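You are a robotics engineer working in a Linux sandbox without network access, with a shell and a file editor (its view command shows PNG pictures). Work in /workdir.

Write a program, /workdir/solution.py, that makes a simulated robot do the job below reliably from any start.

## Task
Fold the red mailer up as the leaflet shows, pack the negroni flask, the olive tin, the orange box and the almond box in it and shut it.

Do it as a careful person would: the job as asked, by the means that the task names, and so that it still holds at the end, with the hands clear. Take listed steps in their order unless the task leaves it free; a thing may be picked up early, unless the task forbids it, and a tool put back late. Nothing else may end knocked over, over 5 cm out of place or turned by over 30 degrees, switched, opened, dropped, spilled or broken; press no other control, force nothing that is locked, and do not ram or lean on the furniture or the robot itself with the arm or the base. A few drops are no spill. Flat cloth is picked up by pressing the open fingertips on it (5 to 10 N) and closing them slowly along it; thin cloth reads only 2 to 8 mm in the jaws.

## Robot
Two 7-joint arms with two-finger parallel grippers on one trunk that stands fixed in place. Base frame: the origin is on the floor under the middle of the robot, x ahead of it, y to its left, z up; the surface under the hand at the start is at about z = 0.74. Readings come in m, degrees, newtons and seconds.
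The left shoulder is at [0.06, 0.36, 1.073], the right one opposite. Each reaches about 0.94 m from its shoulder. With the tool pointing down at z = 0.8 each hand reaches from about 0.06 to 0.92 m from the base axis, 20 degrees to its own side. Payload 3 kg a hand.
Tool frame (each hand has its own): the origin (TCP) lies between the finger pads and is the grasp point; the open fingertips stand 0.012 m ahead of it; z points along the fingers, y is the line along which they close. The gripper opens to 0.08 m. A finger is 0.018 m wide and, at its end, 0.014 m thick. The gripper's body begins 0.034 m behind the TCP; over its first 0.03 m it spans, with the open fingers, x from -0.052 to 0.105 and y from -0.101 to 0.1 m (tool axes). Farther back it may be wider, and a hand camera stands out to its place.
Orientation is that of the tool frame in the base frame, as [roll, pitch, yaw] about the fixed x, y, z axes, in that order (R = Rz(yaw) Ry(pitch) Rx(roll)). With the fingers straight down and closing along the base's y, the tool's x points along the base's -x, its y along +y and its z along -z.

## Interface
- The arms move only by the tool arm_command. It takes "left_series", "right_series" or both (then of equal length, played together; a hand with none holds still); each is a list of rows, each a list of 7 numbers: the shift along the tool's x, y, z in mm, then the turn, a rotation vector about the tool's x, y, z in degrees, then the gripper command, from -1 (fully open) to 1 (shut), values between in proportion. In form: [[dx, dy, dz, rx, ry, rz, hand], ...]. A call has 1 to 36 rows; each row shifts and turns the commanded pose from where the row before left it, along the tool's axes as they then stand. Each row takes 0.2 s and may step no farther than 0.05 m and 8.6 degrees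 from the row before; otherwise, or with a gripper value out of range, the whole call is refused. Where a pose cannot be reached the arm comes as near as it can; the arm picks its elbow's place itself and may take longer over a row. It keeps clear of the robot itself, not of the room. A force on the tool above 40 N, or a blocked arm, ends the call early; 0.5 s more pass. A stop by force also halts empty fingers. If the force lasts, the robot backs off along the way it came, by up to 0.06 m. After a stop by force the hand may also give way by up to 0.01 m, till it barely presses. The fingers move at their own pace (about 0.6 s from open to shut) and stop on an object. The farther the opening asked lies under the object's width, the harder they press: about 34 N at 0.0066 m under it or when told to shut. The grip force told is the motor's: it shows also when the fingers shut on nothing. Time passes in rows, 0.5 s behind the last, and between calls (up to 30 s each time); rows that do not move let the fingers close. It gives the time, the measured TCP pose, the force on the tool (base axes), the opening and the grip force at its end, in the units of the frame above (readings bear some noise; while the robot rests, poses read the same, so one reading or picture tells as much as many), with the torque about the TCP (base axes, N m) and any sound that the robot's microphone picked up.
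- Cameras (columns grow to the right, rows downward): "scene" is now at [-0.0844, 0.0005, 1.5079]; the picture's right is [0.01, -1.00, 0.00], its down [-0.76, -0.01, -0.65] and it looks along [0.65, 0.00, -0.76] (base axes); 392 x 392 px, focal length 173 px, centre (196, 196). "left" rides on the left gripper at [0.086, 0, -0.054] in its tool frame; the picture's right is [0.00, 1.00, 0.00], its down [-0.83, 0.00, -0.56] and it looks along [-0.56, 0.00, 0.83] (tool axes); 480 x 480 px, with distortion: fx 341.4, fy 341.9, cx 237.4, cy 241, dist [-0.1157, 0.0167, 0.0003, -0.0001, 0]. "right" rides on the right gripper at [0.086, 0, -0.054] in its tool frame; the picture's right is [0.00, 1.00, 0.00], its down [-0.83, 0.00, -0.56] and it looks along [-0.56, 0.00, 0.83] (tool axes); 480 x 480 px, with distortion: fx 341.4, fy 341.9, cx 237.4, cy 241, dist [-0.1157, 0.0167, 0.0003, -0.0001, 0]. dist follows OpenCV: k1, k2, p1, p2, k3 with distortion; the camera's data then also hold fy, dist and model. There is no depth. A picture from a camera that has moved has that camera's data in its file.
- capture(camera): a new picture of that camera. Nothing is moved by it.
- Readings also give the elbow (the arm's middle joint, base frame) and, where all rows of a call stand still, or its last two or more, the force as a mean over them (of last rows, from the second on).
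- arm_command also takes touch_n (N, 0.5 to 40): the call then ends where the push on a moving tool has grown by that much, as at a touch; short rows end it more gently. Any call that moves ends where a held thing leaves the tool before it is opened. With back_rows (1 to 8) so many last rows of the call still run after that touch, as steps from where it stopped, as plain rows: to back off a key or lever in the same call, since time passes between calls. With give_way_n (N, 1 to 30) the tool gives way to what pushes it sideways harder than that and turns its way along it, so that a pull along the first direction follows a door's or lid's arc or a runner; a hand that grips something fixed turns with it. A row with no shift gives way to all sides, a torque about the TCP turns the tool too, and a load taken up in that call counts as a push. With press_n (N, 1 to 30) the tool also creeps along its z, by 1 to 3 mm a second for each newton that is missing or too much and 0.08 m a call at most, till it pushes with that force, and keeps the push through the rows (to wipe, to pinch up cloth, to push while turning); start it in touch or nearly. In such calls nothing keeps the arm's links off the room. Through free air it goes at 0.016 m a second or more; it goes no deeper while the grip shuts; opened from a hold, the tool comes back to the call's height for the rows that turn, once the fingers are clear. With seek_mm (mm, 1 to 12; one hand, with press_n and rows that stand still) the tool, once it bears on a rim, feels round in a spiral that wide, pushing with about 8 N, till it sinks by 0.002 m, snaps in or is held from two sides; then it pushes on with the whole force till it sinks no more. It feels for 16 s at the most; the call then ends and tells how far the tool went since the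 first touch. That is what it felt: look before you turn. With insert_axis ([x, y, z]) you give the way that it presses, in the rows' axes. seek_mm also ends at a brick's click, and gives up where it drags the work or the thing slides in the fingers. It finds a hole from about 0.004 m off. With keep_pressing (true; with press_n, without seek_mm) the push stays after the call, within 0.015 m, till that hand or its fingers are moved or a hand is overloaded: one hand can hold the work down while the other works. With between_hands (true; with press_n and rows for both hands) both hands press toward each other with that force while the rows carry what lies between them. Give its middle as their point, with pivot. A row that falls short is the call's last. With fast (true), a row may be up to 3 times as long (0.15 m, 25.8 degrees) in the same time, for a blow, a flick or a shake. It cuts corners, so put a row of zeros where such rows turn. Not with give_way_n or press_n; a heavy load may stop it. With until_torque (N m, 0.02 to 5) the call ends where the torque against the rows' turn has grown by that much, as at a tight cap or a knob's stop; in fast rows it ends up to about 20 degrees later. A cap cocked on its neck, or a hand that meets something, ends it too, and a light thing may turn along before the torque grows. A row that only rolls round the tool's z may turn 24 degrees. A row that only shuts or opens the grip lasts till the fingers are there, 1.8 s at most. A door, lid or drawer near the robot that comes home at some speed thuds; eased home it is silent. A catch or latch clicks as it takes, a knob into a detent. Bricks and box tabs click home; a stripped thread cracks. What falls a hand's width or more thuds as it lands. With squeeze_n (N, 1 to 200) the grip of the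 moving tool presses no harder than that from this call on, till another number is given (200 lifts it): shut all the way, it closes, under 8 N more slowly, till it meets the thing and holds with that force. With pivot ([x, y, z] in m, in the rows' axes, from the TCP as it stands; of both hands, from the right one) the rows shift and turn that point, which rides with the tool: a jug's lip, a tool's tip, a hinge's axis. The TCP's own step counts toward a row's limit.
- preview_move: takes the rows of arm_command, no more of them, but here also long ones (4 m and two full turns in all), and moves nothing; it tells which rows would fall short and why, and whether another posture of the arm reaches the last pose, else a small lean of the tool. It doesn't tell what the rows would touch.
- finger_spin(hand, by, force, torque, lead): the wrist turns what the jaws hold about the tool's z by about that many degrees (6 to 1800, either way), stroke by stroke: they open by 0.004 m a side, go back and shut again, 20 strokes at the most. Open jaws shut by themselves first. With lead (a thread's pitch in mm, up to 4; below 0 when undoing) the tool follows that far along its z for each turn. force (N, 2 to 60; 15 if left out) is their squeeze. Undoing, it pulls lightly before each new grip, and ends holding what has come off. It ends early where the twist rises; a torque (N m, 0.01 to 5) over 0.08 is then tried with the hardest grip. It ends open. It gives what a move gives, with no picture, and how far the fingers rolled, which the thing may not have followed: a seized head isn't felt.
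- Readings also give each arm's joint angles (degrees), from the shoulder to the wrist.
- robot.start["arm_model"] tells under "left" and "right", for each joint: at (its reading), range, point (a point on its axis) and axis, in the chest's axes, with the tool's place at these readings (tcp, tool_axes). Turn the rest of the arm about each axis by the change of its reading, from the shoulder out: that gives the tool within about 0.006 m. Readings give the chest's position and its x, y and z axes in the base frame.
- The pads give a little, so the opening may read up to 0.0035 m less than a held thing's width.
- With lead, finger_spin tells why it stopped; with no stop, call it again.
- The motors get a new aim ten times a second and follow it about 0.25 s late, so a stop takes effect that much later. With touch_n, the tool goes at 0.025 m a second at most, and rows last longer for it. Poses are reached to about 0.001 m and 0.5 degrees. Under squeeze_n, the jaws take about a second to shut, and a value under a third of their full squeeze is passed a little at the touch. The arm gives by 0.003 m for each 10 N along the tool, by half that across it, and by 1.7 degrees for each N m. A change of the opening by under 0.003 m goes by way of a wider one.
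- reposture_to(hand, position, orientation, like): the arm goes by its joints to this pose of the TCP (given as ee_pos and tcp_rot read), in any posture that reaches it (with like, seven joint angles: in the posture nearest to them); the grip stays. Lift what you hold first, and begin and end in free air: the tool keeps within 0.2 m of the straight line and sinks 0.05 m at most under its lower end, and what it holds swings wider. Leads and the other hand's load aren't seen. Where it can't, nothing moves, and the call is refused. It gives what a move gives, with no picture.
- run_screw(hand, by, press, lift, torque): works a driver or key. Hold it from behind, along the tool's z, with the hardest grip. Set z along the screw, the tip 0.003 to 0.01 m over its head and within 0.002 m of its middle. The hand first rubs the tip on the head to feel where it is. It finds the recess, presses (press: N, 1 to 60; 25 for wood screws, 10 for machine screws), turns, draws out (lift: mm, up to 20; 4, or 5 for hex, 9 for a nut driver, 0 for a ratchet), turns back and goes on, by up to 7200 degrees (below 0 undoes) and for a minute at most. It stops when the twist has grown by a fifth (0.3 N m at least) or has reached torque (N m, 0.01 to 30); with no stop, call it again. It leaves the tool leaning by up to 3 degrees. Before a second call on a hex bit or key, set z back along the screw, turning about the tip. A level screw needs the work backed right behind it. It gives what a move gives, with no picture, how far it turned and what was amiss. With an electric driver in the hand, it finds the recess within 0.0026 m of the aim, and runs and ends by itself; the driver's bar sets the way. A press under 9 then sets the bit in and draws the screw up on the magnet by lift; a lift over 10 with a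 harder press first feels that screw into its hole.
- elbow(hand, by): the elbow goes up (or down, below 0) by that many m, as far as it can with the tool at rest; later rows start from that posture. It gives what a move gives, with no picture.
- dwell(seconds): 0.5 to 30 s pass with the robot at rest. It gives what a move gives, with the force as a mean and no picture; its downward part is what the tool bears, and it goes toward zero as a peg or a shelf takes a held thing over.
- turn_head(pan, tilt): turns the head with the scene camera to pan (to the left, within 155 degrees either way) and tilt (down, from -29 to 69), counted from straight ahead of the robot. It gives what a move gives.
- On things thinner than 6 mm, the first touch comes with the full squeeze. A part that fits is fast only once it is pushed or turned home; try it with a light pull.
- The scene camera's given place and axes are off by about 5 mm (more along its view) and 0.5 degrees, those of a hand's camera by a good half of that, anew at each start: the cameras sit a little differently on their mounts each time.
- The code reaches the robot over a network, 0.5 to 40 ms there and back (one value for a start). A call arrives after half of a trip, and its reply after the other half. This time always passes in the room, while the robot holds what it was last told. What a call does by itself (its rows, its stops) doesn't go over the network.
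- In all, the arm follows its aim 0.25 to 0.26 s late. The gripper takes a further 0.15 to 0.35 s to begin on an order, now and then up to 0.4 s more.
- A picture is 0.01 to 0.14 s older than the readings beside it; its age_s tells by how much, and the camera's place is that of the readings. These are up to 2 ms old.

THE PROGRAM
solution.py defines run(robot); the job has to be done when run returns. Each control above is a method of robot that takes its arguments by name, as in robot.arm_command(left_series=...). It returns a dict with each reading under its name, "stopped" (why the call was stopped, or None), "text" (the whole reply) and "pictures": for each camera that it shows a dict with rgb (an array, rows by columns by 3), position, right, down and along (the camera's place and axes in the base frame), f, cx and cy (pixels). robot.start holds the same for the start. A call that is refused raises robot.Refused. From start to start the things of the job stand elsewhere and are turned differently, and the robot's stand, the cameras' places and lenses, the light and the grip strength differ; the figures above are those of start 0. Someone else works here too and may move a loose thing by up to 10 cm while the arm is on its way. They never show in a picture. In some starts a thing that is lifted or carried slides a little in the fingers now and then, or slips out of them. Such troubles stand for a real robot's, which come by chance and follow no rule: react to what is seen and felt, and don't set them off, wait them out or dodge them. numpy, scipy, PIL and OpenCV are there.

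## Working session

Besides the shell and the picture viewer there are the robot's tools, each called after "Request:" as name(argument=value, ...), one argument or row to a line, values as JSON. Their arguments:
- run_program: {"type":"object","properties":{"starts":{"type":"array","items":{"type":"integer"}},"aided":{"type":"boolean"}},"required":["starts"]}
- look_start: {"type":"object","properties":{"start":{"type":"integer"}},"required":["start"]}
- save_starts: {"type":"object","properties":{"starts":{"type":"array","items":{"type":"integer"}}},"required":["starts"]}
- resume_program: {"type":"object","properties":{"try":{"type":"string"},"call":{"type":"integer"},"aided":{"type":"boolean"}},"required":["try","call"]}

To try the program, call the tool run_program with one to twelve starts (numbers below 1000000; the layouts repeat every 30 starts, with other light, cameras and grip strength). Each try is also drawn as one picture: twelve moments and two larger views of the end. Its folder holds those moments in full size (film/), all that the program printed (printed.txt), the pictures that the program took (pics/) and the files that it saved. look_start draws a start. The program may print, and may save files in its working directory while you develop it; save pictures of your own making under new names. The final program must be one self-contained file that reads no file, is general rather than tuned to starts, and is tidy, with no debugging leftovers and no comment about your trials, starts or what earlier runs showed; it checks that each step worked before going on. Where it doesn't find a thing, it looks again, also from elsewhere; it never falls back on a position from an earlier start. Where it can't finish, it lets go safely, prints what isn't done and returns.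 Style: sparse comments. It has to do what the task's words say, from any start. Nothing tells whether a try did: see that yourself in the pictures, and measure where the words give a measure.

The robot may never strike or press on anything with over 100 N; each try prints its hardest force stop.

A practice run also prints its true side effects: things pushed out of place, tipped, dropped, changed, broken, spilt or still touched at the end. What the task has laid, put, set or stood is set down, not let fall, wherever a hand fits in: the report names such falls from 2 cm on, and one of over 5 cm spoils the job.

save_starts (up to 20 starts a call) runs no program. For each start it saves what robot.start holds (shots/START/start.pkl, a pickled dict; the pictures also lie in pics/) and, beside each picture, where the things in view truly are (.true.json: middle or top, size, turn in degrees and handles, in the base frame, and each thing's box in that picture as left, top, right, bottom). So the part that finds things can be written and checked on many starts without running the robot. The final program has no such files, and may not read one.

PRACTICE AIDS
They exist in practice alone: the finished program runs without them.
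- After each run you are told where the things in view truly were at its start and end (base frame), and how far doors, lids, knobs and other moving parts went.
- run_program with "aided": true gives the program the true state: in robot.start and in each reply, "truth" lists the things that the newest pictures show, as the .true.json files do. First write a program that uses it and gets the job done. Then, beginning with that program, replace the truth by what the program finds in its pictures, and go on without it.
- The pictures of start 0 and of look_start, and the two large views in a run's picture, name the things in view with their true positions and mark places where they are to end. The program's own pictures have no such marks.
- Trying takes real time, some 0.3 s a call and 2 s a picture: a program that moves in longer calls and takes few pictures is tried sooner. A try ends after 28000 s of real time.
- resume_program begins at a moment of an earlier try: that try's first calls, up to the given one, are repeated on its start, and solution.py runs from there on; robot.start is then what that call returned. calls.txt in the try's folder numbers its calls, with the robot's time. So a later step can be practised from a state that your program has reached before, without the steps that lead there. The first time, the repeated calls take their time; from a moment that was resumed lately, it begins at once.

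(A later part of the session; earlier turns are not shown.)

```bash
cd /workdir; cat src/a_head.py src/b_shapes.py src/d_arms.py
```

```text
"""Folds the red mailer, packs the four things in it and shuts it.

Lengths are in mm, angles in degrees, heights count from the table top. A hand's
place is the point midway between its fingertips. A pose on the table is (x, y, yaw).
The mailer's own frame lies in the middle of its base, with Y toward the lid.
"""
import itertools
import re

import cv2
import numpy as np
from scipy.optimize import least_squares
from scipy.spatial.transform import Rotation

TABLE_Z = 740.0
HANDS = ("left", "right")
SIDE = {"left": -1, "right": 1}
ROOM = (0.0, 0.0, 0.0)


class Failed(Exception):
    pass


def sind(a):
    return np.sin(np.radians(a))


def cosd(a):
    return np.cos(np.radians(a))


def wrap(a, half=180):
    return (a + half) % (2 * half) - half


def turning(vector):
    return Rotation.from_rotvec(np.radians(vector)).as_matrix()


def rx(a):
    return turning([a, 0, 0])


def ry(a):
    return turning([0, a, 0])


def rz(a):
    return turning([0, 0, a])


def to_room(pose, points):
    return np.asarray(points, float) @ rz(pose[2]).T + [pose[0], pose[1], 0]


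def to_local(pose, points):
    return (np.asarray(points, float) - [pose[0], pose[1], 0]) @ rz(pose[2])


def arc(start, end, step):
    return np.linspace(start, end, int(abs(end - start) / step) + 2)[1:]


# ---------------------------------------------------------------- shapes

CARD = 3.0
MIDDLE = np.array([0.0, 55.0, 0.0])  # of the flat blank

# length, width, height
THINGS = {
    "negroni flask": (95, 44, 19),
    "olive tin": (70, 46, 19),
    "orange box": (70, 46, 18),
    "almond box": (68, 44, 20),
}


def rectangle(x0, x1, y0, y1):
    return [(x0, y0), (x1, y0), (x1, y1), (x0, y1)]


def mailer_panels():
    """name: (parent, a point of the crease, the way it extends from there, outline)"""
    tuck = [(81.5, 232), (81.5, 263), (79, 273), (71.5, 280.3), (61.5, 283)]
    ear = [(95, 62), (148.6, 62), (148.6, 99), (125, 113.5), (95, 113.5)]
    wing = [(87, 119.5), (100, 123.7), (110, 131.3), (120, 142.7), (128, 154), (135.5, 168),
            (135.5, 207), (87, 224)]
    panels = {
        "base": (None, (0, 59), (0, -1), rectangle(-98.3, 98.3, -59, 59)),
        "front": ("base", (0, -59), (0, -1), rectangle(-95, 95, -117, -59)),
        "back": ("base", (0, 59), (0, 1), rectangle(-95, 95, 59, 117.7)),
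        "lid": ("back", (0, 117.7), (0, 1), rectangle(-87, 87, 117.7, 232)),
        "tuck": ("lid", (0, 232), (0, 1), tuck + [(-x, y) for x, y in tuck[::-1]]),
    }
    for hand, m in SIDE.items():
        for name, parent, crease, outline in (
            ("front ear", "front", 95, [(x, -y) for x, y in ear]),
            ("back ear", "back", 95, ear),
            ("wing", "lid", 87, wing),
            ("outer", "base", 98.3, rectangle(98.3, 157.5, -59, 59)),
            ("top", hand + " outer", 157.5, rectangle(157.5, 164, -56, 56)),
            ("inner", hand + " top", 164, [(164, -56), (219.5, -52), (219.5, 52), (164, 56)]),
        ):
            panels[f"{hand} {name}"] = (parent, (m * crease, 0), (m, 0),
                                        [(m * x, y) for x, y in outline])
    return panels


def fold_states():
    """For each fold the angle from which it counts as made, and the states that a go at it can leave."""
    def states(names, *rows):
        return [dict(zip(names, row)) for row in rows]

    folds = {
        "front": (65, states(("front", "left front ear", "right front ear"), (0, 0, 0), (40, 0, 0), (85, -24, -24))),
        "back": (65, states(("back", "left back ear", "right back ear"), (0, 0, 0), (40, 0, 0), (82, -12, -12))),
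        "tuck": (35, states(("tuck",), (0,), (55,))),
        "lid": (85, states(("lid", "tuck"), (0, 55), (35, 60), (65, 95), (90, 90))),
    }
    folds["back"][1].append({"base": 18, "back": 18})  # tipped over onto the lid
    for hand in HANDS:
        side = [f"{hand} {name}" for name in ("front ear", "back ear", "outer", "top", "inner")]
        ears = [(front, back, 0, 0, 0) for front in (-22, 80) for back in (-10, 80)]
        folds[hand + " ears"] = (55, states(side[:2], *ears))
        folds[hand + " outer"] = (80, states(side, *ears, (80, 80, 48, 0, 0), (82, 82, 50, 45, 65), (90, 90, 90, 81, 98)))
    return folds


PANELS = mailer_panels()
FOLDS = fold_states()


def prism(outline, z0, z1):
    return np.array([(x, y, z) for z in (z0, z1) for x, y in outline], float)


def mailer_solids(pose, folds):
    placed, solids = {None: (rz(pose[2]), np.array([pose[0], pose[1], 0]))}, []
    for name, (parent, crease, way, outline) in PANELS.items():
        R, t = placed[parent]
        if folds.get(name):
            Q = turning(np.array([way[1], -way[0], 0]) * folds[name])
            c = np.array([*crease, CARD / 2])
            R, t = R @ Q, t + R @ (c - Q @ c)
        placed[name] = R, t
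        solids.append(prism(outline, 0, CARD) @ R.T + t)
    return solids


def thing_corners(name):
    length, width, height = THINGS[name]
    if name != "negroni flask":
        return prism(rectangle(-length / 2, length / 2, -width / 2, width / 2), 0, height)
    return np.vstack([prism(rectangle(-length / 2, 27, -width / 2, width / 2), 2, height - 2),
                      prism(rectangle(35, length / 2, -7, 7), 5, height - 5)])


# ---------------------------------------------------------------- arms

TIP = 12.0
REACH = 775
DOWN = np.diag([-1.0, 1.0, -1.0])
UP = np.array([0.0, 0.0, 1.0])
OTHER = {"left": "right", "right": "left"}


def shoulder(hand):
    return np.array([60.0, -360.0 * SIDE[hand], 0.0])


def stretch(hand, station):
    """The wrist's distance from the shoulder."""
    place, R, _ = station
    return np.linalg.norm(place - 210 * R[:, 2] - shoulder(hand) - 333 * UP)


def tool(azimuth, lean=0, toward=None):
    """Fingers down and the camera out toward azimuth; the hand then leans that or another way."""
    toward = azimuth if toward is None else toward
    return rz(toward) @ ry(lean) @ rz(-toward) @ rz(azimuth + 180) @ DOWN


def at(x, y, z, orientation=None, opening=None):
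    return np.array([x, y, z], float), orientation, opening


def jaws(opening):
    return None, None, opening


PAUSE = [jaws(None)] * 2


def lean_and_azimuth(hand, R):
    """Splits an orientation so that blending two of them keeps the wrist within its range."""
    axis = np.array([R[1, 2], -R[0, 2], 0])
    sine = np.linalg.norm(axis)
    lean = axis * np.degrees(np.arctan2(sine, -R[2, 2])) / max(sine, 1e-9)
    x = turning(-lean) @ R[:, 0]
    middle = 100 if hand == "left" else 260
    return np.array([*lean[:2], wrap(np.degrees(np.arctan2(x[1], x[0])) - middle) + middle])


def row_between(start, end):
    (p0, R0, _), (p1, R1, opening) = start, end
    shift = R0.T @ (p1 - TIP * R1[:, 2] - p0 + TIP * R0[:, 2])
    turn = np.degrees(Rotation.from_matrix(R0.T @ R1).as_rotvec())
    return [float(v) for v in (*shift, *turn, np.clip(1 - opening / 40, -1, 1))]


def rows_along(start, path):
    return [row_between(a, b) for a, b in zip([start] + path, path)]


class Arms:
    """Moves the hands through stations (place, orientation, opening), given in self.frame."""

    def __init__(self, robot):
        self.robot, self.state, self.frame = robot, robot.start, ROOM
        self.aims = {hand: (*self.measured(hand), 80) for hand in HANDS}

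    def measured(self, hand):
        R = Rotation.from_euler("xyz", self.state[hand + "_tcp_rot"], degrees=True).as_matrix()
        return np.array(self.state[hand + "_ee_pos"]) * 1000 - TABLE_Z * UP + TIP * R[:, 2], R

    def aim(self, hand):
        place, R, _ = self.aims[hand]
        return to_local(self.frame, place), rz(-self.frame[2]) @ R

    def place(self, hand):
        return to_local(self.frame, self.measured(hand)[0])

    def force(self, hand):
        return rz(-self.frame[2]) @ self.state[hand + "_contact_force"]

    def opening(self, hand):
        return self.state[hand + "_grip_width"] * 1000

    def clicked(self):
        return any(line.startswith("heard") and "click" in line
                   for line in self.state["text"].splitlines())

    def unloaded(self, hand):
        """The measured pose, less how far the arm gives under its load."""
        place, R = self.measured(hand)
        return place - R @ ([0.15, 0.15, 0.3] * (R.T @ self.state[hand + "_contact_force"])), R

    def renew_aim(self, hand, loaded=True):
        self.aims[hand] = (*(self.unloaded(hand) if loaded else self.measured(hand)), self.aims[hand][2])

    def in_room(self, hand, way):
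        place, R, opening = self.aims[hand]
        stations = []
        for new_place, new_R, new_opening in way:
            place = place if new_place is None else to_room(self.frame, new_place)
            R = R if new_R is None else rz(self.frame[2]) @ new_R
            opening = opening if new_opening is None else new_opening
            stations.append((place, R, opening))
        return stations

    def path(self, hand, stations, step, turn):
        path, start = [], self.aims[hand]
        for end in stations:
            a, b = lean_and_azimuth(hand, start[1]), lean_and_azimuth(hand, end[1])
            fewest = max(np.linalg.norm(end[0] - start[0]) / step, np.linalg.norm(b - a) / turn)
            for n in itertools.count(max(1, int(np.ceil(fewest - 1e-3)))):
                blend = [(start[0] + (end[0] - start[0]) * t, a + (b - a) * t)
                         for t in np.arange(1, n + 1) / n]
                piece = [(p, turning([c[0], c[1], 0]) @ tool(c[2]), end[2]) for p, c in blend]
                sizes = np.linalg.norm(np.array(rows_along(start, piece))[:, :6].reshape(n, 2, 3), axis=2)
                if (sizes < [49.5, 8.5]).all():
                    break
            path += piece
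            start = end
        return path

    def move(self, left=(), right=(), step=40, turn=8, carrying=False, **options):
        """Returns False where it ends early: at a touch, or when what it carries is lost."""
        ways = {hand: self.in_room(hand, way) for hand, way in zip(HANDS, (left, right)) if len(way)}
        moving = list(ways)
        while ways:
            paths = {hand: self.path(hand, way, step, turn) for hand, way in ways.items()}
            length = max(map(len, paths.values()))
            paths = {hand: path + path[-1:] * (length - len(path)) for hand, path in paths.items()}
            done = min(length, 36)
            series = {hand + "_series": rows_along(self.aims[hand], path[:done])
                      for hand, path in paths.items()}
            self.state = self.robot.arm_command(**series, **options)
            self.aims.update({hand: path[done - 1] for hand, path in paths.items()})
            stopped = self.state["stopped"]
            if stopped:
                touched, lost = "as much as was asked" in stopped, "left the tool" in stopped
                for hand in paths if touched or lost else HANDS:
                    self.renew_aim(hand)
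                if touched or (lost and carrying):
                    return False
                if not lost:
                    raise Failed(stopped)
                done = min(int(re.search(r"\d+", stopped)[0]), length - 1)
            ways = {hand: path[done:] for hand, path in paths.items() if path[done:]}
        for hand in moving:
            if "press_n" in options:
                self.renew_aim(hand)
            elif np.linalg.norm(self.unloaded(hand)[0] - self.aims[hand][0]) > 15:
                self.renew_aim(hand)
                raise Failed(f"the {hand} hand fell short of its aim")
            elif (np.linalg.norm(self.force(hand)) < 1.6
                  and np.linalg.norm(self.state[hand + "_moment"]) < 0.08):
                self.renew_aim(hand, loaded=False)
        return True

    def go(self, hand, *way, **options):
        return self.move(**{hand: way}, **options)

    def shift(self, hand, x, y, z, **options):
        return self.go(hand, at(*(self.aim(hand)[0] + [x, y, z])), **options)

    def reposture(self, hand, station):
        """Goes there by the joints, into a posture with the elbow up and the wrist straight."""
        place, R, _ = self.in_room(hand, [station])[0]
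        tcp = place - TIP * R[:, 2] + TABLE_Z * UP
        swing = -np.degrees(np.arctan2(*(tcp - shoulder(hand))[1::-1]))
        roll = np.clip(wrap(lean_and_azimuth(hand, R)[2] + swing - 135) - 45, -209, 119)
        self.state = self.robot.reposture_to(
            hand=hand, position=(tcp / 1000).tolist(),
            orientation=Rotation.from_matrix(R).as_euler("xyz", degrees=True).tolist(),
            like=[float(v) for v in (swing, 30, 0, 125, 0, 40, roll)])
        self.renew_aim(hand, loaded=False)
        if self.state["stopped"]:
            raise Failed(self.state["stopped"])

    def bear_down(self, hand, force, most):
        """Lowers the hand, by most mm at the most, till it presses with that force."""
        while most > 0 and self.force(hand)[2] < force - 1:
            sink = np.clip((force - self.force(hand)[2]) / 3.2, 0.5, min(3, max(most, 0.5)))
            self.go(hand, at(*(self.aim(hand)[0] - sink * UP)), jaws(None))
            most -= sink

    def wait(self, seconds):
        self.state = self.robot.dwell(seconds=seconds)
```

```bash
cd /workdir; head -c 29000 src/e_job.py
```

```text
# ---------------------------------------------------------------- hand poses at the mailer
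# m is 1 on the mailer's right side and -1 on its left.

def mirrored(m, azimuth):
    return azimuth if m > 0 else 180 - azimuth


def heading(azimuth):
    return np.array([cosd(azimuth), sind(azimuth), 0.0])


def on_blank(spot, azimuth, cant, middle, turn, z):
    """A fingertip's corner on a spot, given from the blank's middle, which turns with it."""
    azimuth += turn
    return middle + rz(turn) @ spot - 5 * heading(azimuth) + z * UP, tool(azimuth, 12, azimuth + cant), 0


def behind_flap(crease, azimuth, angle, radius, lean):
    """The shut fingertips' corner on the outer face of a flap that opens toward azimuth."""
    out = heading(azimuth)
    corner = (np.array([*crease, 1.5]) + out * (radius * cosd(angle) + 1.5 * sind(angle))
              + UP * (radius * sind(angle) - 1.5 * cosd(angle)))
    return corner + 9 * (out * cosd(lean) - UP * sind(lean)), tool(azimuth, lean), 0


def under_tuck(angle, depth):
    """The tuck flap's edge rests that far up the side of the shut, slanting fingers."""
    y = 59 + 224 * cosd(angle) - depth * sind(55) + 9 * cosd(55)
    z = 224 * sind(angle) - depth * cosd(55) - 9 * sind(55)
    return at(-40, y, z, tool(90, 55), 0)


def from_side(m, x, y, z, lean, opening):
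    """The hand reaches in from the side, camera uppermost, fingers closing along Y."""
    return at(m * x, y, z, tool(mirrored(m, 180), lean, mirrored(m, 0)), opening)


def behind_side(m, angle, roll, radius, lean, azimuth):
    """A fingertip's edge on the inner wall, which is bent by roll against the outer wall."""
    top = np.array([98.3, 1.5]) + 59.2 * heading(angle)[:2]
    point = top + radius * heading(angle + roll)[:2] + 1.5 * heading(angle + roll - 90)[:2]
    half = 9 * abs(cosd(azimuth)) + 14 * abs(sind(azimuth))
    x, z = point + half * np.sign(180 - lean - angle - roll) * heading(-lean)[:2]
    return at(m * x, -10, z, tool(mirrored(m, azimuth), lean, mirrored(m, 0)), 0)


def astride_side(m, x, z, lean, opening):
    """The fingers close along X, with the edge of the inner one at x, z."""
    return at(m * (x + opening / 2 * cosd(lean)), -5, z - opening / 2 * sind(lean),
              tool(270, lean, mirrored(m, 0)), opening)


def lid_flap_grip(angle, opening):
    """How far out along an upright lid's flap, and at what Y, the hand bends it to angle."""
    y = 57.5 - 38 * sind(angle) + 1.5 * cosd(angle) + opening / 2
    return 38 * cosd(angle) + 1.5 * sind(angle), y + np.interp(angle, [70, 95], [14, 3])


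def astride_tuck(angle, opening):
    """One finger on the lid, which is shut as far as angle, while the other bends the tuck flap in."""
    flap = angle + np.interp(angle, [0, 30, 55, 66, 78], [92, 98, 110, 110, 104])
    radius = np.interp(angle, [0, 15, 60, 78], [28, 33, 33, 20])
    y = 59 - 114.3 * sind(angle) - radius * sind(flap) + 1.5 * cosd(flap)
    z = 62.1 + 114.3 * cosd(angle) + radius * cosd(flap) + 1.5 * sind(flap)
    middle = 50 - opening / 2
    return at(58, y + middle * cosd(10), z + middle * sind(10), rx(10) @ tool(180, 12), opening)


def turned(grip, about, rotation, shift=(0, 0, 0)):
    place, R = grip
    return np.array(about) + rotation @ (place - about) + shift, rotation @ R, None


# ---------------------------------------------------------------- the job

# x, y, z, azimuth and lean of the left hand; the right one mirrors it
SURVEY = [(520, 300, 365, 180, 22), (690, 310, 300, 180, 15), (600, 200, 260, 70, 5)]
SECOND_SURVEY = [(470, 420, 300, 120, 15), (700, 400, 300, 170, 28), (540, 170, 330, 150, 15)]
PACKING = [("negroni flask", -33, 0), ("orange box", 33, 0), ("olive tin", -35, 19), ("almond box", 35, 18)]
PRESS_SPOTS = [(m * x, y, 0) for x, y in ((128, 0), (40, -88), (40, 175)) for m in (-1, 1)]
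WORK_X = 595
CLEAR_Y = 400
GOES = 3


class Job:
    def __init__(self, robot):
        self.robot, self.arms = robot, Arms(robot)
        self.white, self.mounts = {}, {hand: np.zeros(6) for hand in HANDS}
        self.edge = self.span = self.mailer = None
        self.folds, self.things = {}, {}

    def steps(self):
        """What is done, how, and which fold it makes."""
        return [
            ("find the mailer and the things", self.survey, None),
            ("clear room for folding", self.clear_room, None),
            ("fold the front wall", self.fold_front, "front"),
            ("fold the back wall", self.fold_back, "back"),
            ("fold the right side", lambda: self.fold_side("right"), "right outer"),
            ("fold the left side", lambda: self.fold_side("left"), "left outer"),
            ("pack the four things", self.pack, None),
            ("fold the lid's tuck flap", self.fold_tuck, "tuck"),
            ("fold the lid's right wing", lambda: self.fold_wing("right"), None),
            ("fold the lid's left wing", lambda: self.fold_wing("left"), None),
            ("shut the lid", self.shut, "lid"),
        ]

    def made(self, fold):
        return fold is not None and self.folds.get(fold, 0) >= FOLDS[fold][0]

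    def carry_out(self, action, fold):
        for go in range(1, GOES + 1):
            try:
                if go > 1 and self.mailer is not None:
                    self.take_stock(fold)
                # A lid that only looks shut from above is pressed again.
                if fold == "lid" or not self.made(fold):
                    action()
                if fold and not self.made(fold):
                    raise Failed(f"the {fold} panel doesn't stay folded")
                return
            except (Failed, self.robot.Refused) as error:
                print(f"Trouble: {error}")
                self.let_go()
                if go == GOES:
                    raise

    def let_go(self):
        """Both hands back off at once, so that a springy panel can't shove the mailer about."""
        arms = self.arms

        def release(hand):
            arms.renew_aim(hand)
            if arms.aims[hand][2] == 0 and any(self.holds(hand, name) for name in self.things):
                self.set_down(hand, 8, arms.opening(hand) + 8)
            if arms.opening(hand) > 1.2:
                arms.go(hand, jaws(min(80, arms.opening(hand) + 32)), *PAUSE, *PAUSE)

        def back_off(*hands):
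            aims = {hand: arms.aim(hand) for hand in hands}
            arms.move(**{hand: [at(*(place - 80 * R[:, 2]))] for hand, (place, R) in aims.items()}, step=10)

        arms.frame = ROOM
        for action, *arguments in ([(release, hand) for hand in HANDS] + [(back_off, *HANDS)]
                                   + [(self.rise, hand, 330) for hand in HANDS]):
            try:
                action(*arguments)
            except (Failed, self.robot.Refused) as error:
                print(f"Trouble while letting go: {error}")

    def take_stock(self, fold):
        x, y, z, azimuth, lean = SURVEY[0]
        for hand, m in SIDE.items():
            self.arms.reposture(hand, at(x, -m * y, z, tool(azimuth, -lean)))
        views = self.look_over_table([(np.clip(self.mailer[0], 450, 600), 330, 230, 270, 68), SURVEY[0]])
        self.locate(views, fold, *(wall for wall in ("front", "back") if self.made(wall) and wall != fold))
        self.note_things(views, list(self.things))
        self.clear_room()

    # -------- looking

    def look(self, *hands):
        views = []
        for hand in hands or HANDS:
            picture = self.robot.capture(camera=hand)["pictures"][hand]
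            view = View(hand, picture, self.arms.opening(hand), self.white.get(hand))
            self.white[hand], view.mount = view.white, self.mounts[hand]
            views.append(view)
        return views

    def look_over_table(self, stations):
        self.arms.frame = ROOM
        views = []
        for x, y, z, azimuth, lean in stations:
            self.arms.move(left=[at(x, y, z, tool(azimuth, -lean), 0)],
                           right=[at(x, -y, z, tool(-azimuth, -lean), 0)], step=48)
            views += self.look()
        return views

    def find_blank(self, views, calibrate=False):
        pose, _, quality = fit_mailer(views, search_blank(views), {})
        if calibrate:
            pose, _, quality = fit_mailer(views, pose, {}, calibrate=True, reaches=(9, 6, 4, 3))
        if quality < 0.6:
            return False
        self.mailer = pose
        self.mounts.update({view.hand: view.mount for view in views})
        return True

    def locate(self, views, fold, *loose):
        """Measures the mailer's pose, which becomes the arms' frame, the fold's state and the loose angles."""
        states = FOLDS[fold][1] if fold else [{}]

        def best(poses):
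            fits = [fit_mailer(views, pose, {**self.folds, **state}, (*loose, *state))
                    for pose in poses for state in states]
            return max(fits, key=lambda fit: fit[2] + 2 * overlap(views, *fit[:2]))

        for ring, turns in ((0, [0]), (22, [0]), (50, [-10, 10]), (90, [-10, 10])):
            rough = best(np.add(self.mailer, ring * heading(way) + turn * UP)
                         for way in range(0, 360, 60 if ring else 360) for turn in turns)
            pose, folds, quality = best(rough[:1])
            if quality > 0.58:
                self.arms.frame = self.mailer = pose
                self.folds = folds
                return
        raise Failed("the mailer doesn't look as it should")

    def note_things(self, views, names):
        hidden = mailer_solids(self.mailer, self.folds)
        found = {name: find_thing(views, name, hidden) for name in names}
        self.things.update({name: pose for name, pose in found.items() if pose is not None})
        return [name for name in names if found[name] is None]

    def search_things(self, names, stations=SURVEY + SECOND_SURVEY):
        """Returns those that can't be found from anywhere."""
        for station in stations:
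            names = names and self.note_things(self.look_over_table([station]), names)
        return names

    def find_again(self, name):
        if self.search_things([name]):
            raise Failed(f"can't find the {name}")

    def survey(self):
        views = []
        for stations in (SURVEY, SECOND_SURVEY):
            views += self.look_over_table(stations)
            table = find_table(views[:2] + views[6:8])
            if table and self.find_blank(views, calibrate=True):
                self.edge, self.span = table
                for name in self.search_things(self.note_things(views, THINGS), SECOND_SURVEY):
                    self.find_again(name)
                return
        raise Failed("can't find the blank or the table's edge")

    # -------- handling the four things

    def rise(self, hand, z):
        self.arms.shift(hand, 0, 0, max(0, z - self.arms.aim(hand)[0][2]))

    def drag(self, hand, name, azimuth, distance, lean):
        """Presses on the thing and draws it toward azimuth."""
        arms, way = self.arms, heading(azimuth)
        place = np.array([*self.things[name][:2], THINGS[name][2] + 9 * sind(lean)]) + 6 * way
        arms.go(hand, at(*(place + 100 * way + 90 * UP), tool(azimuth + 180, lean, azimuth), 0))
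        arms.go(hand, at(*(place + 60 * way + 15 * UP)), at(*(place + 12 * UP)), step=25)
        arms.go(hand, at(*(place - 4 * UP)), step=3, touch_n=3)
        arms.bear_down(hand, 5, 3)
        arms.shift(hand, *(distance * way), step=8)
        arms.shift(hand, 0, 0, 90)
        self.things[name] = self.things[name] + distance * way

    def make_free(self, hand, name):
        """Drags a thing that lies out of reach or close to the mailer's walls. Tells if it did."""
        place = self.things[name] * [1, 1, 0]
        inward = shoulder(hand) - place
        x, y, _ = to_local(self.mailer, place)
        if self.made("front") and abs(x) < 235 and abs(y) < 200:
            self.drag(hand, name, -90 * SIDE[hand], 265 - abs(x), 58)
        elif np.linalg.norm(inward) > 785:
            self.drag(hand, name, np.degrees(np.arctan2(*inward[1::-1])), np.linalg.norm(inward) - 740, 28)
        else:
            return False
        return True

    def pick(self, name):
        """Returns the hand that now holds the thing, a little above the table."""
        arms = self.arms
        for _ in range(8):
            arms.frame = ROOM
            x, y, yaw = self.things[name]
            hand = "left" if y > 0 else "right"
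            self.rise(hand, 100)
            if self.make_free(hand, name):
                continue
            middle = 180 + 25 * SIDE[hand]
            arms.go(hand, at(x, y, 115, tool(wrap(yaw - middle, 90) + middle, 4), 72), step=48)
            if self.note_things(self.look(hand), [name]):
                self.find_again(name)
                if np.hypot(*(self.things[name][:2] - [x, y])) > 6:
                    continue
                arms.go(hand, at(x, y, 115, tool(wrap(yaw - middle, 90) + middle, 4), 72), step=48)
            elif np.hypot(*(self.things[name][:2] - [x, y])) > 25:
                continue
            x, y, yaw = self.things[name]
            azimuth = lean_and_azimuth(hand, arms.aim(hand)[1])[2]
            arms.go(hand, at(x, y, 36, tool(azimuth + wrap(yaw - azimuth, 90), 4)))
            if arms.go(hand, at(x, y, 9), step=5, touch_n=5):
                arms.go(hand, jaws(0), squeeze_n=200)
                arms.go(hand, *PAUSE)
                if self.holds(hand, name) and self.bring(hand, name, at(x, y, 36), step=14):
                    return hand
            arms.go(hand, jaws(76), *PAUSE)
        raise Failed(f"can't get hold of the {name}")

    def bring(self, hand, name, *way, **options):
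        return self.arms.go(hand, *way, carrying=True, **options) and self.holds(hand, name)

    def holds(self, hand, name):
        return -5 < self.arms.opening(hand) - THINGS[name][1] < 3

    def set_down(self, hand, z, opening):
        """Lowers what the hand holds till it bears, near height z, and lets go."""
        arms = self.arms
        x, y, _ = arms.aim(hand)[0]
        arms.go(hand, at(x, y, z), step=4, touch_n=3, carrying=True)
        arms.go(hand, jaws(opening), *PAUSE, *PAUSE)

    def in_the_way(self, name):
        ys = to_room(self.things[name], thing_corners(name))[:, 1]
        return ys.max() > -CLEAR_Y and ys.min() < CLEAR_Y

    def free_place(self, name):
        left = self.things[name][1] > 0
        y = min(455, self.span[1] - 35) if left else max(-455, self.span[0] + 35)
        taken = [to_room(pose, thing_corners(other)) for other, pose in self.things.items()
                 if other != name] + mailer_solids(self.mailer, self.folds)
        hulls = [cv2.convexHull(np.float32(solid[:, :2])) for solid in taken]
        near = to_room(self.edge, (0, y, 0))[0]
        for x in sorted(np.arange(near + 75, 790, 10), key=lambda x: abs(x - 540)):
            if all(cv2.pointPolygonTest(hull, (x + dx, y), True) < -62 for hull in hulls for dx in (-15, 15)):
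                return x, y
        raise Failed(f"there is no room to put the {name} aside")

    def put_aside(self, name):
        arms = self.arms
        hand = self.pick(name)
        x, y = self.free_place(name)
        if self.bring(hand, name, at(x, y, 36, tool(180, 4)), step=30):
            self.set_down(hand, 8, 70)
            self.things[name] = np.array([x, y, 0])
        else:
            self.things[name] = np.array([*arms.aim(hand)[0][:2], 0])
            arms.go(hand, jaws(76), *PAUSE)
        self.rise(hand, 115)
        if self.note_things(self.look(hand), [name]):
            self.find_again(name)

    def clear_room(self):
        for _ in range(10):
            blocking = [name for name in self.things if self.in_the_way(name)]
            if not blocking:
                return
            self.put_aside(max(blocking, key=lambda name: abs(self.things[name][1])))
        raise Failed("things keep lying in the way")

    # -------- the flat blank

    def look_at_blank(self, calibrate=False):
        arms = self.arms
        arms.frame = ROOM
        x, y, _ = to_room(self.mailer, MIDDLE)
        x, y = np.clip(x, 430, 640), np.clip(y, -110, 110)
        views = []
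        for azimuth in (165, 15, 90) if calibrate else (90,):
            arms.move(left=[at(x + 50 * cosd(azimuth), y + 165, 215, tool(azimuth), 0)],
                      right=[at(x + 50 * cosd(azimuth), y - 165, 215, tool(-azimuth), 0)], step=48)
            views += self.look()
        if not (self.find_blank(views, calibrate) or self.find_blank(self.look_over_table(SURVEY))):
            raise Failed("can't find the blank")

    def plan_slide(self, via, goal, turn):
        """For each hand a spot on the blank and a way to lean, and how far the hands can turn it."""
        start, choices = to_room(self.mailer, MIDDLE), []
        for pair, share in itertools.product(itertools.permutations(PRESS_SPOTS, 2), (1, 0.6, 0.3)):
            spots = to_room(self.mailer, pair) - start
            if not 250 < np.linalg.norm(spots[0] - spots[1]) < 270:
                continue
            skew = wrap(np.degrees(np.arctan2(*(spots[0] - spots[1])[1::-1])) - 90)
            stroke = share * (np.clip(skew + turn, -50, 50) - skew)
            grips, excess = {}, [0, abs(skew) - 55]
            for hand, spot in zip(HANDS, spots):
                for cant in (35, -35):
                    grips[hand] = spot, skew - 90 * SIDE[hand], cant * SIDE[hand]
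                    poses = [on_blank(*grips[hand], *stop, 20) for stop in ((start, 0), (via, 0), (goal, stroke))]
                    farthest = max(stretch(hand, pose) for pose in poses)
                    if farthest < REACH - 30:
                        break
                excess += [farthest - REACH] + [25 - to_local(self.edge, pose[0])[0] for pose in poses]
            cost = abs(turn - stroke) + 0.1 * abs(skew) + 0.03 * np.linalg.norm(sum(spots)) + 20 * max(excess)
            choices.append((cost, grips, stroke))
        return min(choices, key=lambda choice: choice[0])[1:]

    def slide(self, via, goal, turn):
        """Both hands press on the blank, take its middle over via to goal and turn it meanwhile."""
        arms, start = self.arms, to_room(self.mailer, MIDDLE)
        grips, turn = self.plan_slide(via, goal, turn)

        def both(*course):
            return {hand: [on_blank(*grips[hand], middle, turn * share, z) for middle, share, z in course]
                    for hand in HANDS}

        arms.move(**both((start, 0, 60), (start, 0, 14)))
        arms.move(**both((start, 0, 3)), step=2)
        try:
            arms.move(**both((via, 0, 3)), step=7)
            longest = max(np.linalg.norm(goal - via), 2.5 * abs(turn), 8)
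            arms.move(**both(*[(via + (goal - via) * t, t, 3) for t in arc(0, longest, 6) / longest]))
            yaw = self.mailer[2] + turn
            self.mailer = np.array([*to_room((*goal[:2], yaw), -MIDDLE)[:2], yaw])
        except Failed as error:
            print(f"Sliding was cut short: {error}")
        arms.move(**{hand: [at(*arms.aim(hand)[0][:2], 40)] for hand in HANDS}, step=12)

    def bring_to_edge(self):
        yaw = self.edge[2] + 180
        hub = to_room(self.edge, (max(150, 530 - self.edge[0]), -25, 0))
        goal = to_room(self.edge, (max(47, 386 - self.edge[0]), min(-25, self.edge[0] - 455), 0))
        calibrated = False
        for _ in range(10):
            central = np.linalg.norm(to_room(self.mailer, MIDDLE) - hub) < 110
            self.look_at_blank(calibrate=central and not calibrated)
            calibrated |= central
            middle, turn = to_room(self.mailer, MIDDLE), wrap(yaw - self.mailer[2])
            depth, across, _ = to_local(self.edge, middle) - to_local(self.edge, goal)
            if abs(turn) < 4 and abs(depth) < 9 and abs(across) < 25:
                return
            if abs(turn) < 25 and calibrated:
                self.slide(middle, goal + (goal - middle) * (0.1 + 3 / np.hypot(depth, across)), 1.2 * turn)
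            else:
                self.slide(hub, hub, turn)
        raise Failed("the blank won't slide into place")

    # -------- front and back wall

    def hold_flat(self, hand, x, y, azimuth, lean, opening, force):
        arms, z = self.arms, CARD + 9 * sind(lean)
        arms.go(hand, at(x, y, z + 25, tool(azimuth, lean), opening), at(x, y, z + 6))
        arms.go(hand, at(x, y, z + 0.5), step=2.5)
        arms.go(hand, at(x, y, z - force / 4), step=1.6)
        arms.bear_down(hand, force, 3)

    def ease_off(self, hand, lift=25):
        place = self.arms.place(hand)
        self.arms.go(hand, at(*(place + 4 * UP)), step=4)
        self.arms.go(hand, at(*(place + lift * UP)))

    def fold_front(self):
        """The wall's end stands out over the table's edge, where a finger gets under it."""
        arms = self.arms
        if self.folds.get("front", 0) < 10:
            self.bring_to_edge()
        arms.frame = self.mailer
        x = to_local(self.edge, to_room(self.mailer, (0, -125, 0)))[0] + 31

        def push(angle, radius=50):
            crease = np.interp(angle, [15, 70], [x, 70]), -59
            return behind_flap(crease, 270, angle, radius, np.interp(angle, [60, 120], [18, 22]))

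        arms.move(left=[at(x, -140, 60, tool(270, 18), 0)], right=[at(-10, 40, 60, tool(90, 33), 80)])
        self.hold_flat("right", -12, 15, 90, 33, 80, 18)
        arms.go("left", at(x, -138, 0), push(-18, 68), push(-18, 56), step=15)
        arms.go("left", *[push(a, np.interp(a, [-18, 40], [56, 50])) for a in arc(-18, 120, 7)])
        arms.go("left", *map(push, arc(120, 160, 4)))
        arms.wait(2)
        arms.go("left", *map(push, arc(160, 70, 9)))
        self.ease_off("right")
        arms.move(left=[at(x, -110, 100, None, 36), at(x, -110, 135)],
                  right=[at(-40, 100, 90, None, 0), at(-60, 200, 190, tool(90))])
        arms.reposture("left", at(-25, -62, 150, tool(180)))
        self.locate(self.look(), "front")

    def pinch_front(self, hand, x, z, lean):
        """Takes the front wall as it leans and sets it upright."""
        arms, grip = self.arms, (np.array([x, -59, z]), tool(mirrored(SIDE[hand], 0), lean))
        outward, tip = max(90 - self.folds["front"], 0), rx(-self.folds.pop("base", 0))
        place = turned(grip, (0, -59, 1.5), rx(outward))[0]
        place, R, _ = turned((place, rx(np.clip(outward, 8, 14)) @ grip[1]), (0, 59, 1.5), tip)
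        arms.go(hand, (place - 55 * R[:, 2], R, 40), *PAUSE)
        arms.go(hand, at(*place), step=20)
        arms.go(hand, jaws(0), squeeze_n=200)
        arms.go(hand, at(*grip[0], grip[1]), step=3, turn=3)
        self.check_pinch(hand)
        self.folds["front"] = 90

    def check_pinch(self, hand):
        if not 1.2 < self.arms.opening(hand) < 4.5:
            raise Failed(f"the card isn't between the {hand} hand's fingers")

    def unpinch(self, hand):
        arms = self.arms
        arms.go(hand, jaws(55))
        place, R = arms.aim(hand)
        arms.go(hand, at(*(place - [0, 8, 0])), at(*(place - [0, 8, 0] - 60 * R[:, 2])))

    def carry(self, hand, goal):
        """Slides the pinched mailer to the goal pose."""
        arms, grip = self.arms, self.arms.aim(hand)
        shift, turn = to_local(self.mailer, (*goal[:2], 0)), wrap(goal[2] - self.mailer[2])
        n = int(1.4 * max(abs(turn) / 5, np.linalg.norm(shift) / 25)) + 3
        shares = (1 - np.cos(np.linspace(0, np.pi, n + 1)[1:])) / 2
        arms.shift(hand, 0, 0, 2)
        try:
            arms.go(hand, *[turned(grip, (0, 0, 0), rz(turn * t), shift * t + 2 * UP) for t in shares], carrying=True)
        finally:
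            place, R = arms.aims[hand][:2]
            yaw = np.degrees(np.arctan2(*(R @ grip[1].T)[1::-1, 0]))
            arms.frame = self.mailer = np.array([*(place - rz(yaw) @ grip[0])[:2], yaw])
        self.check_pinch(hand)
        arms.shift(hand, 0, 0, -2)

    def get_under_tuck(self):
        """Tilting the blank lifts the lid's far edge, so that the other hand gets under it."""
        arms = self.arms
        self.pinch_front("left", -25, 27, 0)
        arms.go("right", at(-60, 240, 160, tool(90), 0))
        self.carry("left", (max(to_room(self.edge, (47, 150, 0))[0], 425), 150, 180))
        grip, under = arms.aim("left"), under_tuck(20, 24)

        def tilted(angle, y, z):
            return turned(grip, (0, -59, 0), rx(angle), (0, y, z))

        try:
            arms.move(left=[tilted(0, 0, 30), tilted(43, -8, 115)],
                      right=[at(*(under[0] + [0, 50, 40]), *under[1:]), at(*(under[0] + [0, 50, 0]))])
            arms.wait(0.7)
            self.check_pinch("left")
            arms.go("right", under)
        finally:
            arms.go("left", tilted(36, -10, 75), tilted(15, -8, 40), tilted(0, -1, 1), step=20, turn=4)
        self.unpinch("left")

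    def fold_back(self):
        arms, flat = self.arms, self.folds.get("back", 0) < 22

        def push_tuck(angle):
            """The finger slips outward meanwhile: pushed inward, the lid's crease would buckle."""
            return behind_flap((-40, 50), 90, angle, 203 + angle / 8, np.interp(angle, [35, 70], [55, 77]))

        def push_wall(angle):
            return behind_flap((-30, 50), 90, angle, np.interp(angle, [69, 90, 112], [125, 86, 53]),
                               np.interp(angle, [69, 125, 140], [77, 23, 18]))

        if flat:
            self.get_under_tuck()
        arms.go("left", at(-151, -22, 90, tool(180, 32), 30))
        self.hold_flat("left", -151, -22, 180, 32, 30, 20)
        self.folds.pop("base", 0)
        if not flat:
            place, R, _ = under_tuck(20, 24)
            arms.go("right", at(*(place + [0, 50, 170]), R, 0), at(*(place + [0, 50, 0])), at(*place))
        arms.go("right", *[under_tuck(a, 26 - a / 8) for a in arc(20, 35, 3)])
        arms.go("right", *map(push_tuck, arc(35, 75, 3)))
        arms.go("right", push_tuck(69), push_wall(69), step=15)
        arms.go("right", *map(push_wall, arc(69, 142, 4)))

        # The holding hand makes way for the lid's wing.
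        self.ease_off("left", 15)
        self.hold_flat("left", -195, -22, 200, 20, 30, 12)
        arms.go("right", *PAUSE * 8, press_n=24)
        arms.go("right", *map(push_wall, arc(150, 69, 7)))
        self.ease_off("left")
        arms.move(left=[at(-190, -60, 110), at(-110, -90, 150, rx(12) @ tool(180), 40)],
                  right=[at(-40, 200, 290, tool(90, -12))])
        self.folds["front"] = 84
        self.locate(self.look(), "back", "front")

    # -------- the side walls

    def viewpoint(self, hand):
        m = SIDE[hand]
        return at(m * 135, -100, 215, tool(mirrored(m, -20), 4), 0)

    def take_hold(self, hand):
        """That hand pinches the front wall and bears down, with the mailer at the work place."""
        arms, other = self.arms, OTHER[hand]
        if hand == "left":
            self.pinch_front(hand, -65, 27, 20)
            arms.go(other, at(*to_local(self.mailer, (430, -270, 240))))
            self.carry(hand, (np.clip(WORK_X, self.edge[0] + 100, self.edge[0] + 250), -10, -90))
        else:
            arms.go(hand, at(100, -50, 100, tool(0, 20), 40))
            self.pinch_front(hand, 60, 30, 20)
        arms.shift(hand, 0, 0, -4, step=2)
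        arms.go(other, at(SIDE[other] * 260, -120, 215, tool(mirrored(SIDE[other], -50))), self.viewpoint(other))
        self.locate(self.look(other), None, "back")

    def fold_ears(self, hand):
        arms, m = self.arms, SIDE[hand]

        def reach(x, y, opening):
            return from_side(m, x, y, 27, 61, opening)

        arms.go(hand, from_side(m, 230, 0, 90, 61, 80))
        for end, astride, y, x in ((-1, -52, -4, 108), (1, 50, 12, 114)):
            arms.go(hand, reach(175, astride, 80), reach(135, astride, 80), step=30)
            arms.go(hand, reach(135, y + 24 * end, 70), reach(132, y + 10 * end, 44), reach(122, y, 26),
                    reach(x, y, 26), *PAUSE, step=8)
            arms.go(hand, reach(165, y, 30))
        arms.go(hand, reach(165, 4, 70), *PAUSE, reach(134, 4, 70))
        arms.go(hand, reach(122, 3, 56), reach(108, 2, 40), reach(90, 2, 40), step=6)
        arms.go(hand, reach(70, 2, 54), *PAUSE, *PAUSE, step=5)
        arms.go(hand, reach(165, 0, 40), from_side(m, 230, 0, 90, 61, 0))
        views = self.look(hand)
        arms.go(hand, self.viewpoint(hand))
        self.locate(views + self.look(hand), hand + " ears", "back")
        if min(self.folds[hand + " front ear"], self.folds[hand + " back ear"]) < FOLDS[hand + " ears"][0]:
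            raise Failed(f"the {hand} ears don't stay in")

    def raise_side(self, hand):
        """The holding hand tips the mailer, so that this one gets under the side flap."""
        arms, m, other = self.arms, SIDE[hand], OTHER[hand]
        place, R = arms.aim(other)
        grip = place + 4 * UP, R

        def front_at(angle, z):
            return turned(grip, (0, -59, 1.5), rx(90 - angle), z * UP
```

```bash
cd /workdir; tail -c +29001 src/e_job.py
```

```text
)

        def push(angle):
            return behind_side(m, angle, 0, 40, np.interp(angle, [60, 90], [52, 40]),
                               np.interp(angle, [35, 75], [180, 270]))

        tipped = turned(grip, (place[0], -59, 0), ry(-5 * m) @ rx(8), 20 * UP)
        arms.go(hand, from_side(m, 250, 0, 90, 52, 0))
        arms.move(**{hand: [from_side(m, 250, 0, 30, 52, 0), from_side(m, 245, 0, 14, 52, 0)],
                     other: [front_at(90, 0), tipped]}, step=20, turn=4)
        self.check_pinch(other)
        arms.go(hand, from_side(m, 205, 0, 14, 52, 0), step=20)
        arms.go(other, front_at(84, 0), front_at(84, -4), step=8, turn=3)
        arms.go(hand, *map(push, arc(8, 60, 6)))
        arms.go(other, front_at(90, -4), turn=2)
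        arms.go(hand, *map(push, arc(60, 90, 6)))

    def roll_inner_wall(self, hand):
        """Pushed close to them, the first of the two creases at the top gives way alone."""
        arms, m = self.arms, SIDE[hand]
        arms.go(hand, *[behind_side(m, 90, angle, np.interp(angle, [0, 25], [36, 20]),
                                    np.interp(angle, [0, 30, 90], [40, 32, -3]), 270) for angle in arc(0, 89, 5)])
        arms.go(hand, at(90 * m, -5, 61), *PAUSE, astride_side(m, 65, 64, 0, 54), *PAUSE, step=5)

    def close_side(self, hand):
        arms, m, other = self.arms, SIDE[hand], OTHER[hand]

        def nip(*pose):
            return astride_side(m, *pose)

        def at_wing(x, y, z):
            return from_side(-m, x, y, z, 58, 0)

        arms.go(hand, nip(54, 61, 12, 54), nip(53, 52, 10, 50), step=6)

        # The other hand sets the back wall upright, so that the inner wall clears its ear.
        arms.shift(other, 0, 0, 4, step=4)
        arms.go(other, jaws(40), *PAUSE)
        place, R = arms.aim(other)
        arms.go(other, at(*(place - 60 * R[:, 2])), at(-220 * m, -50, 130, tool(270, 30, mirrored(m, 180)), 0),
                at_wing(190, 60, 125), at_wing(175, 135, 125), at_wing(122, 135, 125))
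        arms.go(other, at_wing(122, 100, 128), at_wing(122, 75, 128), step=9)
        arms.go(hand, nip(58, 39, 5, 44), nip(68, 29, 0, 33), nip(76, 21, 0, 25), step=4)
        arms.go(other, at_wing(122, 82, 128), *PAUSE, step=5)
        seated = self.squeeze_side(hand)
        arms.go(other, at_wing(122, 110, 128), at_wing(200, 110, 128), step=15)
        seated = seated or self.seat_tabs(hand)
        arms.go(hand, at(95 * m, -5, 22), step=4)
        arms.go(hand, jaws(40), *PAUSE, squeeze_n=200)
        arms.go(hand, at(95 * m, -5, 85))
        if not seated:
            raise Failed("the tabs don't click into their slots")

    def squeeze_side(self, hand):
        """Closes the double wall, with a fresh grip where it sticks. Tells if the tabs clicked."""
        arms, x = self.arms, 95 * SIDE[hand]
        for _ in range(5):
            arms.go(hand, at(x, -5, 22, None, 0), *PAUSE * 3, step=2, squeeze_n=200)
            if arms.clicked() or arms.opening(hand) < 10.5:
                break
            arms.go(hand, jaws(arms.opening(hand) + 2), *PAUSE, at(x, -5, 20), step=2)
        return arms.clicked()

    def seat_tabs(self, hand):
        """Presses the double wall down till its tabs click into the base."""
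        arms, x = self.arms, 95 * SIDE[hand]
        for squeeze, z in ((12, 8), (5, 6), (12, 6), (5, 4)):
            for way in (PAUSE * 2, [at(x, -5, 13), *PAUSE], [at(x, -5, z), *PAUSE]):
                arms.go(hand, *way, step=2, squeeze_n=squeeze)
                if arms.clicked():
                    return True
            arms.go(hand, at(x, -5, 19), step=4)
            arms.go(hand, at(x, -5, 22, None, 15), *PAUSE, step=1.5)
            if self.squeeze_side(hand):
                return True
        return False

    def fold_side(self, hand):
        m = SIDE[hand]
        outer, top, inner = (self.folds.get(f"{hand} {name}", 0) for name in ("outer", "top", "inner"))
        self.take_hold(OTHER[hand])
        if outer < 20:
            self.fold_ears(hand)
        if top + inner < 70:
            self.raise_side(hand)
            self.roll_inner_wall(hand)
        else:
            self.arms.go(hand, astride_side(m, 110, 160, 42, 80), astride_side(m, 105, 95, 42, 80))
            self.arms.go(hand, astride_side(m, 42, 95, 42, 80), astride_side(m, 52, 72, 25, 56), step=6, turn=4)
        self.close_side(hand)
        self.folds.update(FOLDS[hand + " outer"][1][-1], front=88, back=87)
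        self.look_at_box(None, "front", "back")

    def look_at_box(self, fold, *loose):
        arms = self.arms
        arms.frame = self.mailer
        for hand in HANDS:
            if arms.aim(hand)[0][1] > 0:
                arms.go(hand, at(SIDE[hand] * 220, -20, 160))
        arms.move(**{hand: [self.viewpoint(hand)] for hand in HANDS})
        self.locate(self.look(), fold, *loose)

    # -------- packing

    def lay_in(self, hand, name, x, below):
        """Returns whether the hand let go of the thing on the mailer's floor or on the one below."""
        arms, m, rest = self.arms, SIDE[hand], max(17, CARD + below + 7)
        arms.frame = self.mailer
        beside = at(m * 250, 0, 36, tool(270, 4))
        if not (self.bring(hand, name, beside, step=30)
                and self.bring(hand, name, at(m * 150, 2, 82), at(x, 4, 82), step=35)):
            return False
        arms.go(hand, at(x, 4, rest), step=5, touch_n=3, carrying=True)
        held = self.holds(hand, name)
        if held and arms.place(hand)[2] > rest + 14:
            if self.bring(hand, name, at(x, 4, 95), at(m * 250, 0, 95), beside, step=25):
                self.set_down(hand, 8, 70)
            return False
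        arms.go(hand, jaws(THINGS[name][1] + 4), *PAUSE, *PAUSE)
        arms.go(hand, at(x, 0, 90), step=20)
        return held

    def pack_one(self, name, x, below):
        """Returns whether the thing is then in the mailer."""
        arms = self.arms
        hand = self.pick(name)
        laid = self.lay_in(hand, name, x, below)
        self.rise(hand, 90)
        arms.go(hand, at(x, -25, 150, tool(270), 50))
        seen = seen_packed(self.look(hand)[0], self.mailer, name)
        arms.go(hand, at(SIDE[hand] * 250, -40, 130))
        if seen or (laid and self.search_things([name])):
            return True
        self.find_again(name)
        return False

    def pack(self):
        self.arms.frame = self.mailer
        for hand, m in SIDE.items():
            self.arms.go(hand, at(m * 260, -40, 170, tool(270)))
        for name, x, below in PACKING:
            if name in self.things and not any(self.pack_one(name, x, below) for _ in range(4)):
                raise Failed(f"the {name} won't go in")
            self.things.pop(name, None)
        self.look_at_box(None, "back")

    # -------- the lid

    def fold_tuck(self):
        """Leaves the flap springy: pressing on the front wall, it is what keeps the lid shut."""
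        arms = self.arms

        def at_wing(x, opening, z=130):
            return from_side(-1, x, 57.5, z, 75, opening)

        def bend(angle, above=0):
            out, y = lid_flap_grip(angle, 52)
            return at(-62, y, 173 + out + above, tool(0, 8), 52)

        arms.go("left", at(-220, -20, 160), at_wing(220, 52))
        arms.move(left=[at_wing(110, 52)], right=[at(150, 0, 255, tool(0), 52), bend(-30, 50)])
        arms.go("left", at_wing(110, 12), jaws(0), *PAUSE * 2, at_wing(110, 0, 126.5))
        self.check_pinch("left")
        arms.go("right", bend(-30), *map(bend, arc(-30, 112, 6.5)))
        arms.go("right", *map(bend, arc(112, 40, 12)), bend(40, 45), at(200, -20, 250))
        arms.go("left", at_wing(110, 40), *PAUSE, at_wing(220, 40))
        self.look_at_box("tuck", "back")

    def fold_wing(self, hand):
        """The other hand holds the mailer down by its contents meanwhile."""
        arms, m, other = self.arms, SIDE[hand], OTHER[hand]

        def reach(x, y, opening=54):
            return from_side(m, x, y, 116, 70, opening)

        def bend(angle):
            out, y = lid_flap_grip(angle, 54)
            return reach(90 + out, y)

        arms.move(**{other: [at(-200 * m, -70, 150, tool(270, 25), 0), at(-34 * m, -45, 110), at(-34 * m, -15, 56)],
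                     hand: [at(220 * m, -20, 160), reach(220, 30), reach(190, 124)]})
        arms.go(other, at(-34 * m, -15, 38), step=3, touch_n=4)
        arms.bear_down(other, 14, 5)
        arms.go(hand, reach(128, 124), reach(127, 118))
        arms.go(hand, *map(bend, arc(-27, 95, 7)))
        arms.go(hand, reach(56, 56), step=5)
        arms.go(hand, reach(56, 56, 30), *PAUSE, jaws(0), *PAUSE, *PAUSE)
        doubled = arms.opening(hand) > 4.5
        arms.go(hand, reach(56, 56, 70), *PAUSE, reach(130, 56, 70), reach(220, 30, 70))
        self.ease_off(other, 12)
        arms.go(other, at(-34 * m, -45, 110), at(-200 * m, -70, 150))
        if not doubled:
            raise Failed(f"the lid's {hand} wing didn't fold")
        self.folds[hand + " wing"] = 93
        self.look_at_box(None, "back")

    def shut(self):
        """The right hand backs the mailer while the left one swings the lid down."""
        arms, start = self.arms, np.clip(self.folds.get("lid", 0), 0, 70)
        place, R, opening = astride_tuck(start, 47)
        arms.move(left=[at(-160, -30, 235, R, opening), at(*(place + 55 * UP))],
                  right=[at(220, -20, 160), from_side(1, 220, 30, 90, 65, 0), from_side(1, 170, 90, 50, 65, 0),
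                         from_side(1, 85, 90, 45, 65, 0)])
        arms.move(left=[at(*(place + 45 * UP))], right=[at(85, 76, 45)], step=6)
        for opening in (47, 43, 39):
            arms.go("left", astride_tuck(start, opening), *PAUSE, step=5)
            if arms.go("left", *[astride_tuck(angle, opening) for angle in arc(start, 78, 2.5)], touch_n=14):
                break
            start = 52
        else:
            raise Failed("the tuck flap catches on the front wall")
        arms.go("left", jaws(80), *PAUSE)
        arms.shift("left", 0, 0, -12, step=2)
        arms.bear_down("left", 14, 16)
        home = arms.place("left")[2] < 56.5
        self.ease_off("left", 75)
        arms.go("right", at(85, 90, 45), at(220, 90, 60), from_side(1, 300, 0, 130, 80, 0))
        arms.go("left", at(-135, -65, 150), self.viewpoint("left"))
        if not home:
            raise Failed("the lid won't go down")
        self.folds["back"] = 90
        self.locate(self.look(), "lid")


def run(robot):
    job = Job(robot)
    steps = job.steps()
    for i, (_, action, fold) in enumerate(steps):
        try:
            job.carry_out(action, fold)
        except (Failed, robot.Refused):
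            print(f"Not done: {'; '.join(step[0] for step in steps[i:])}.")
            return
    print("The mailer is folded, packed and shut.")
```

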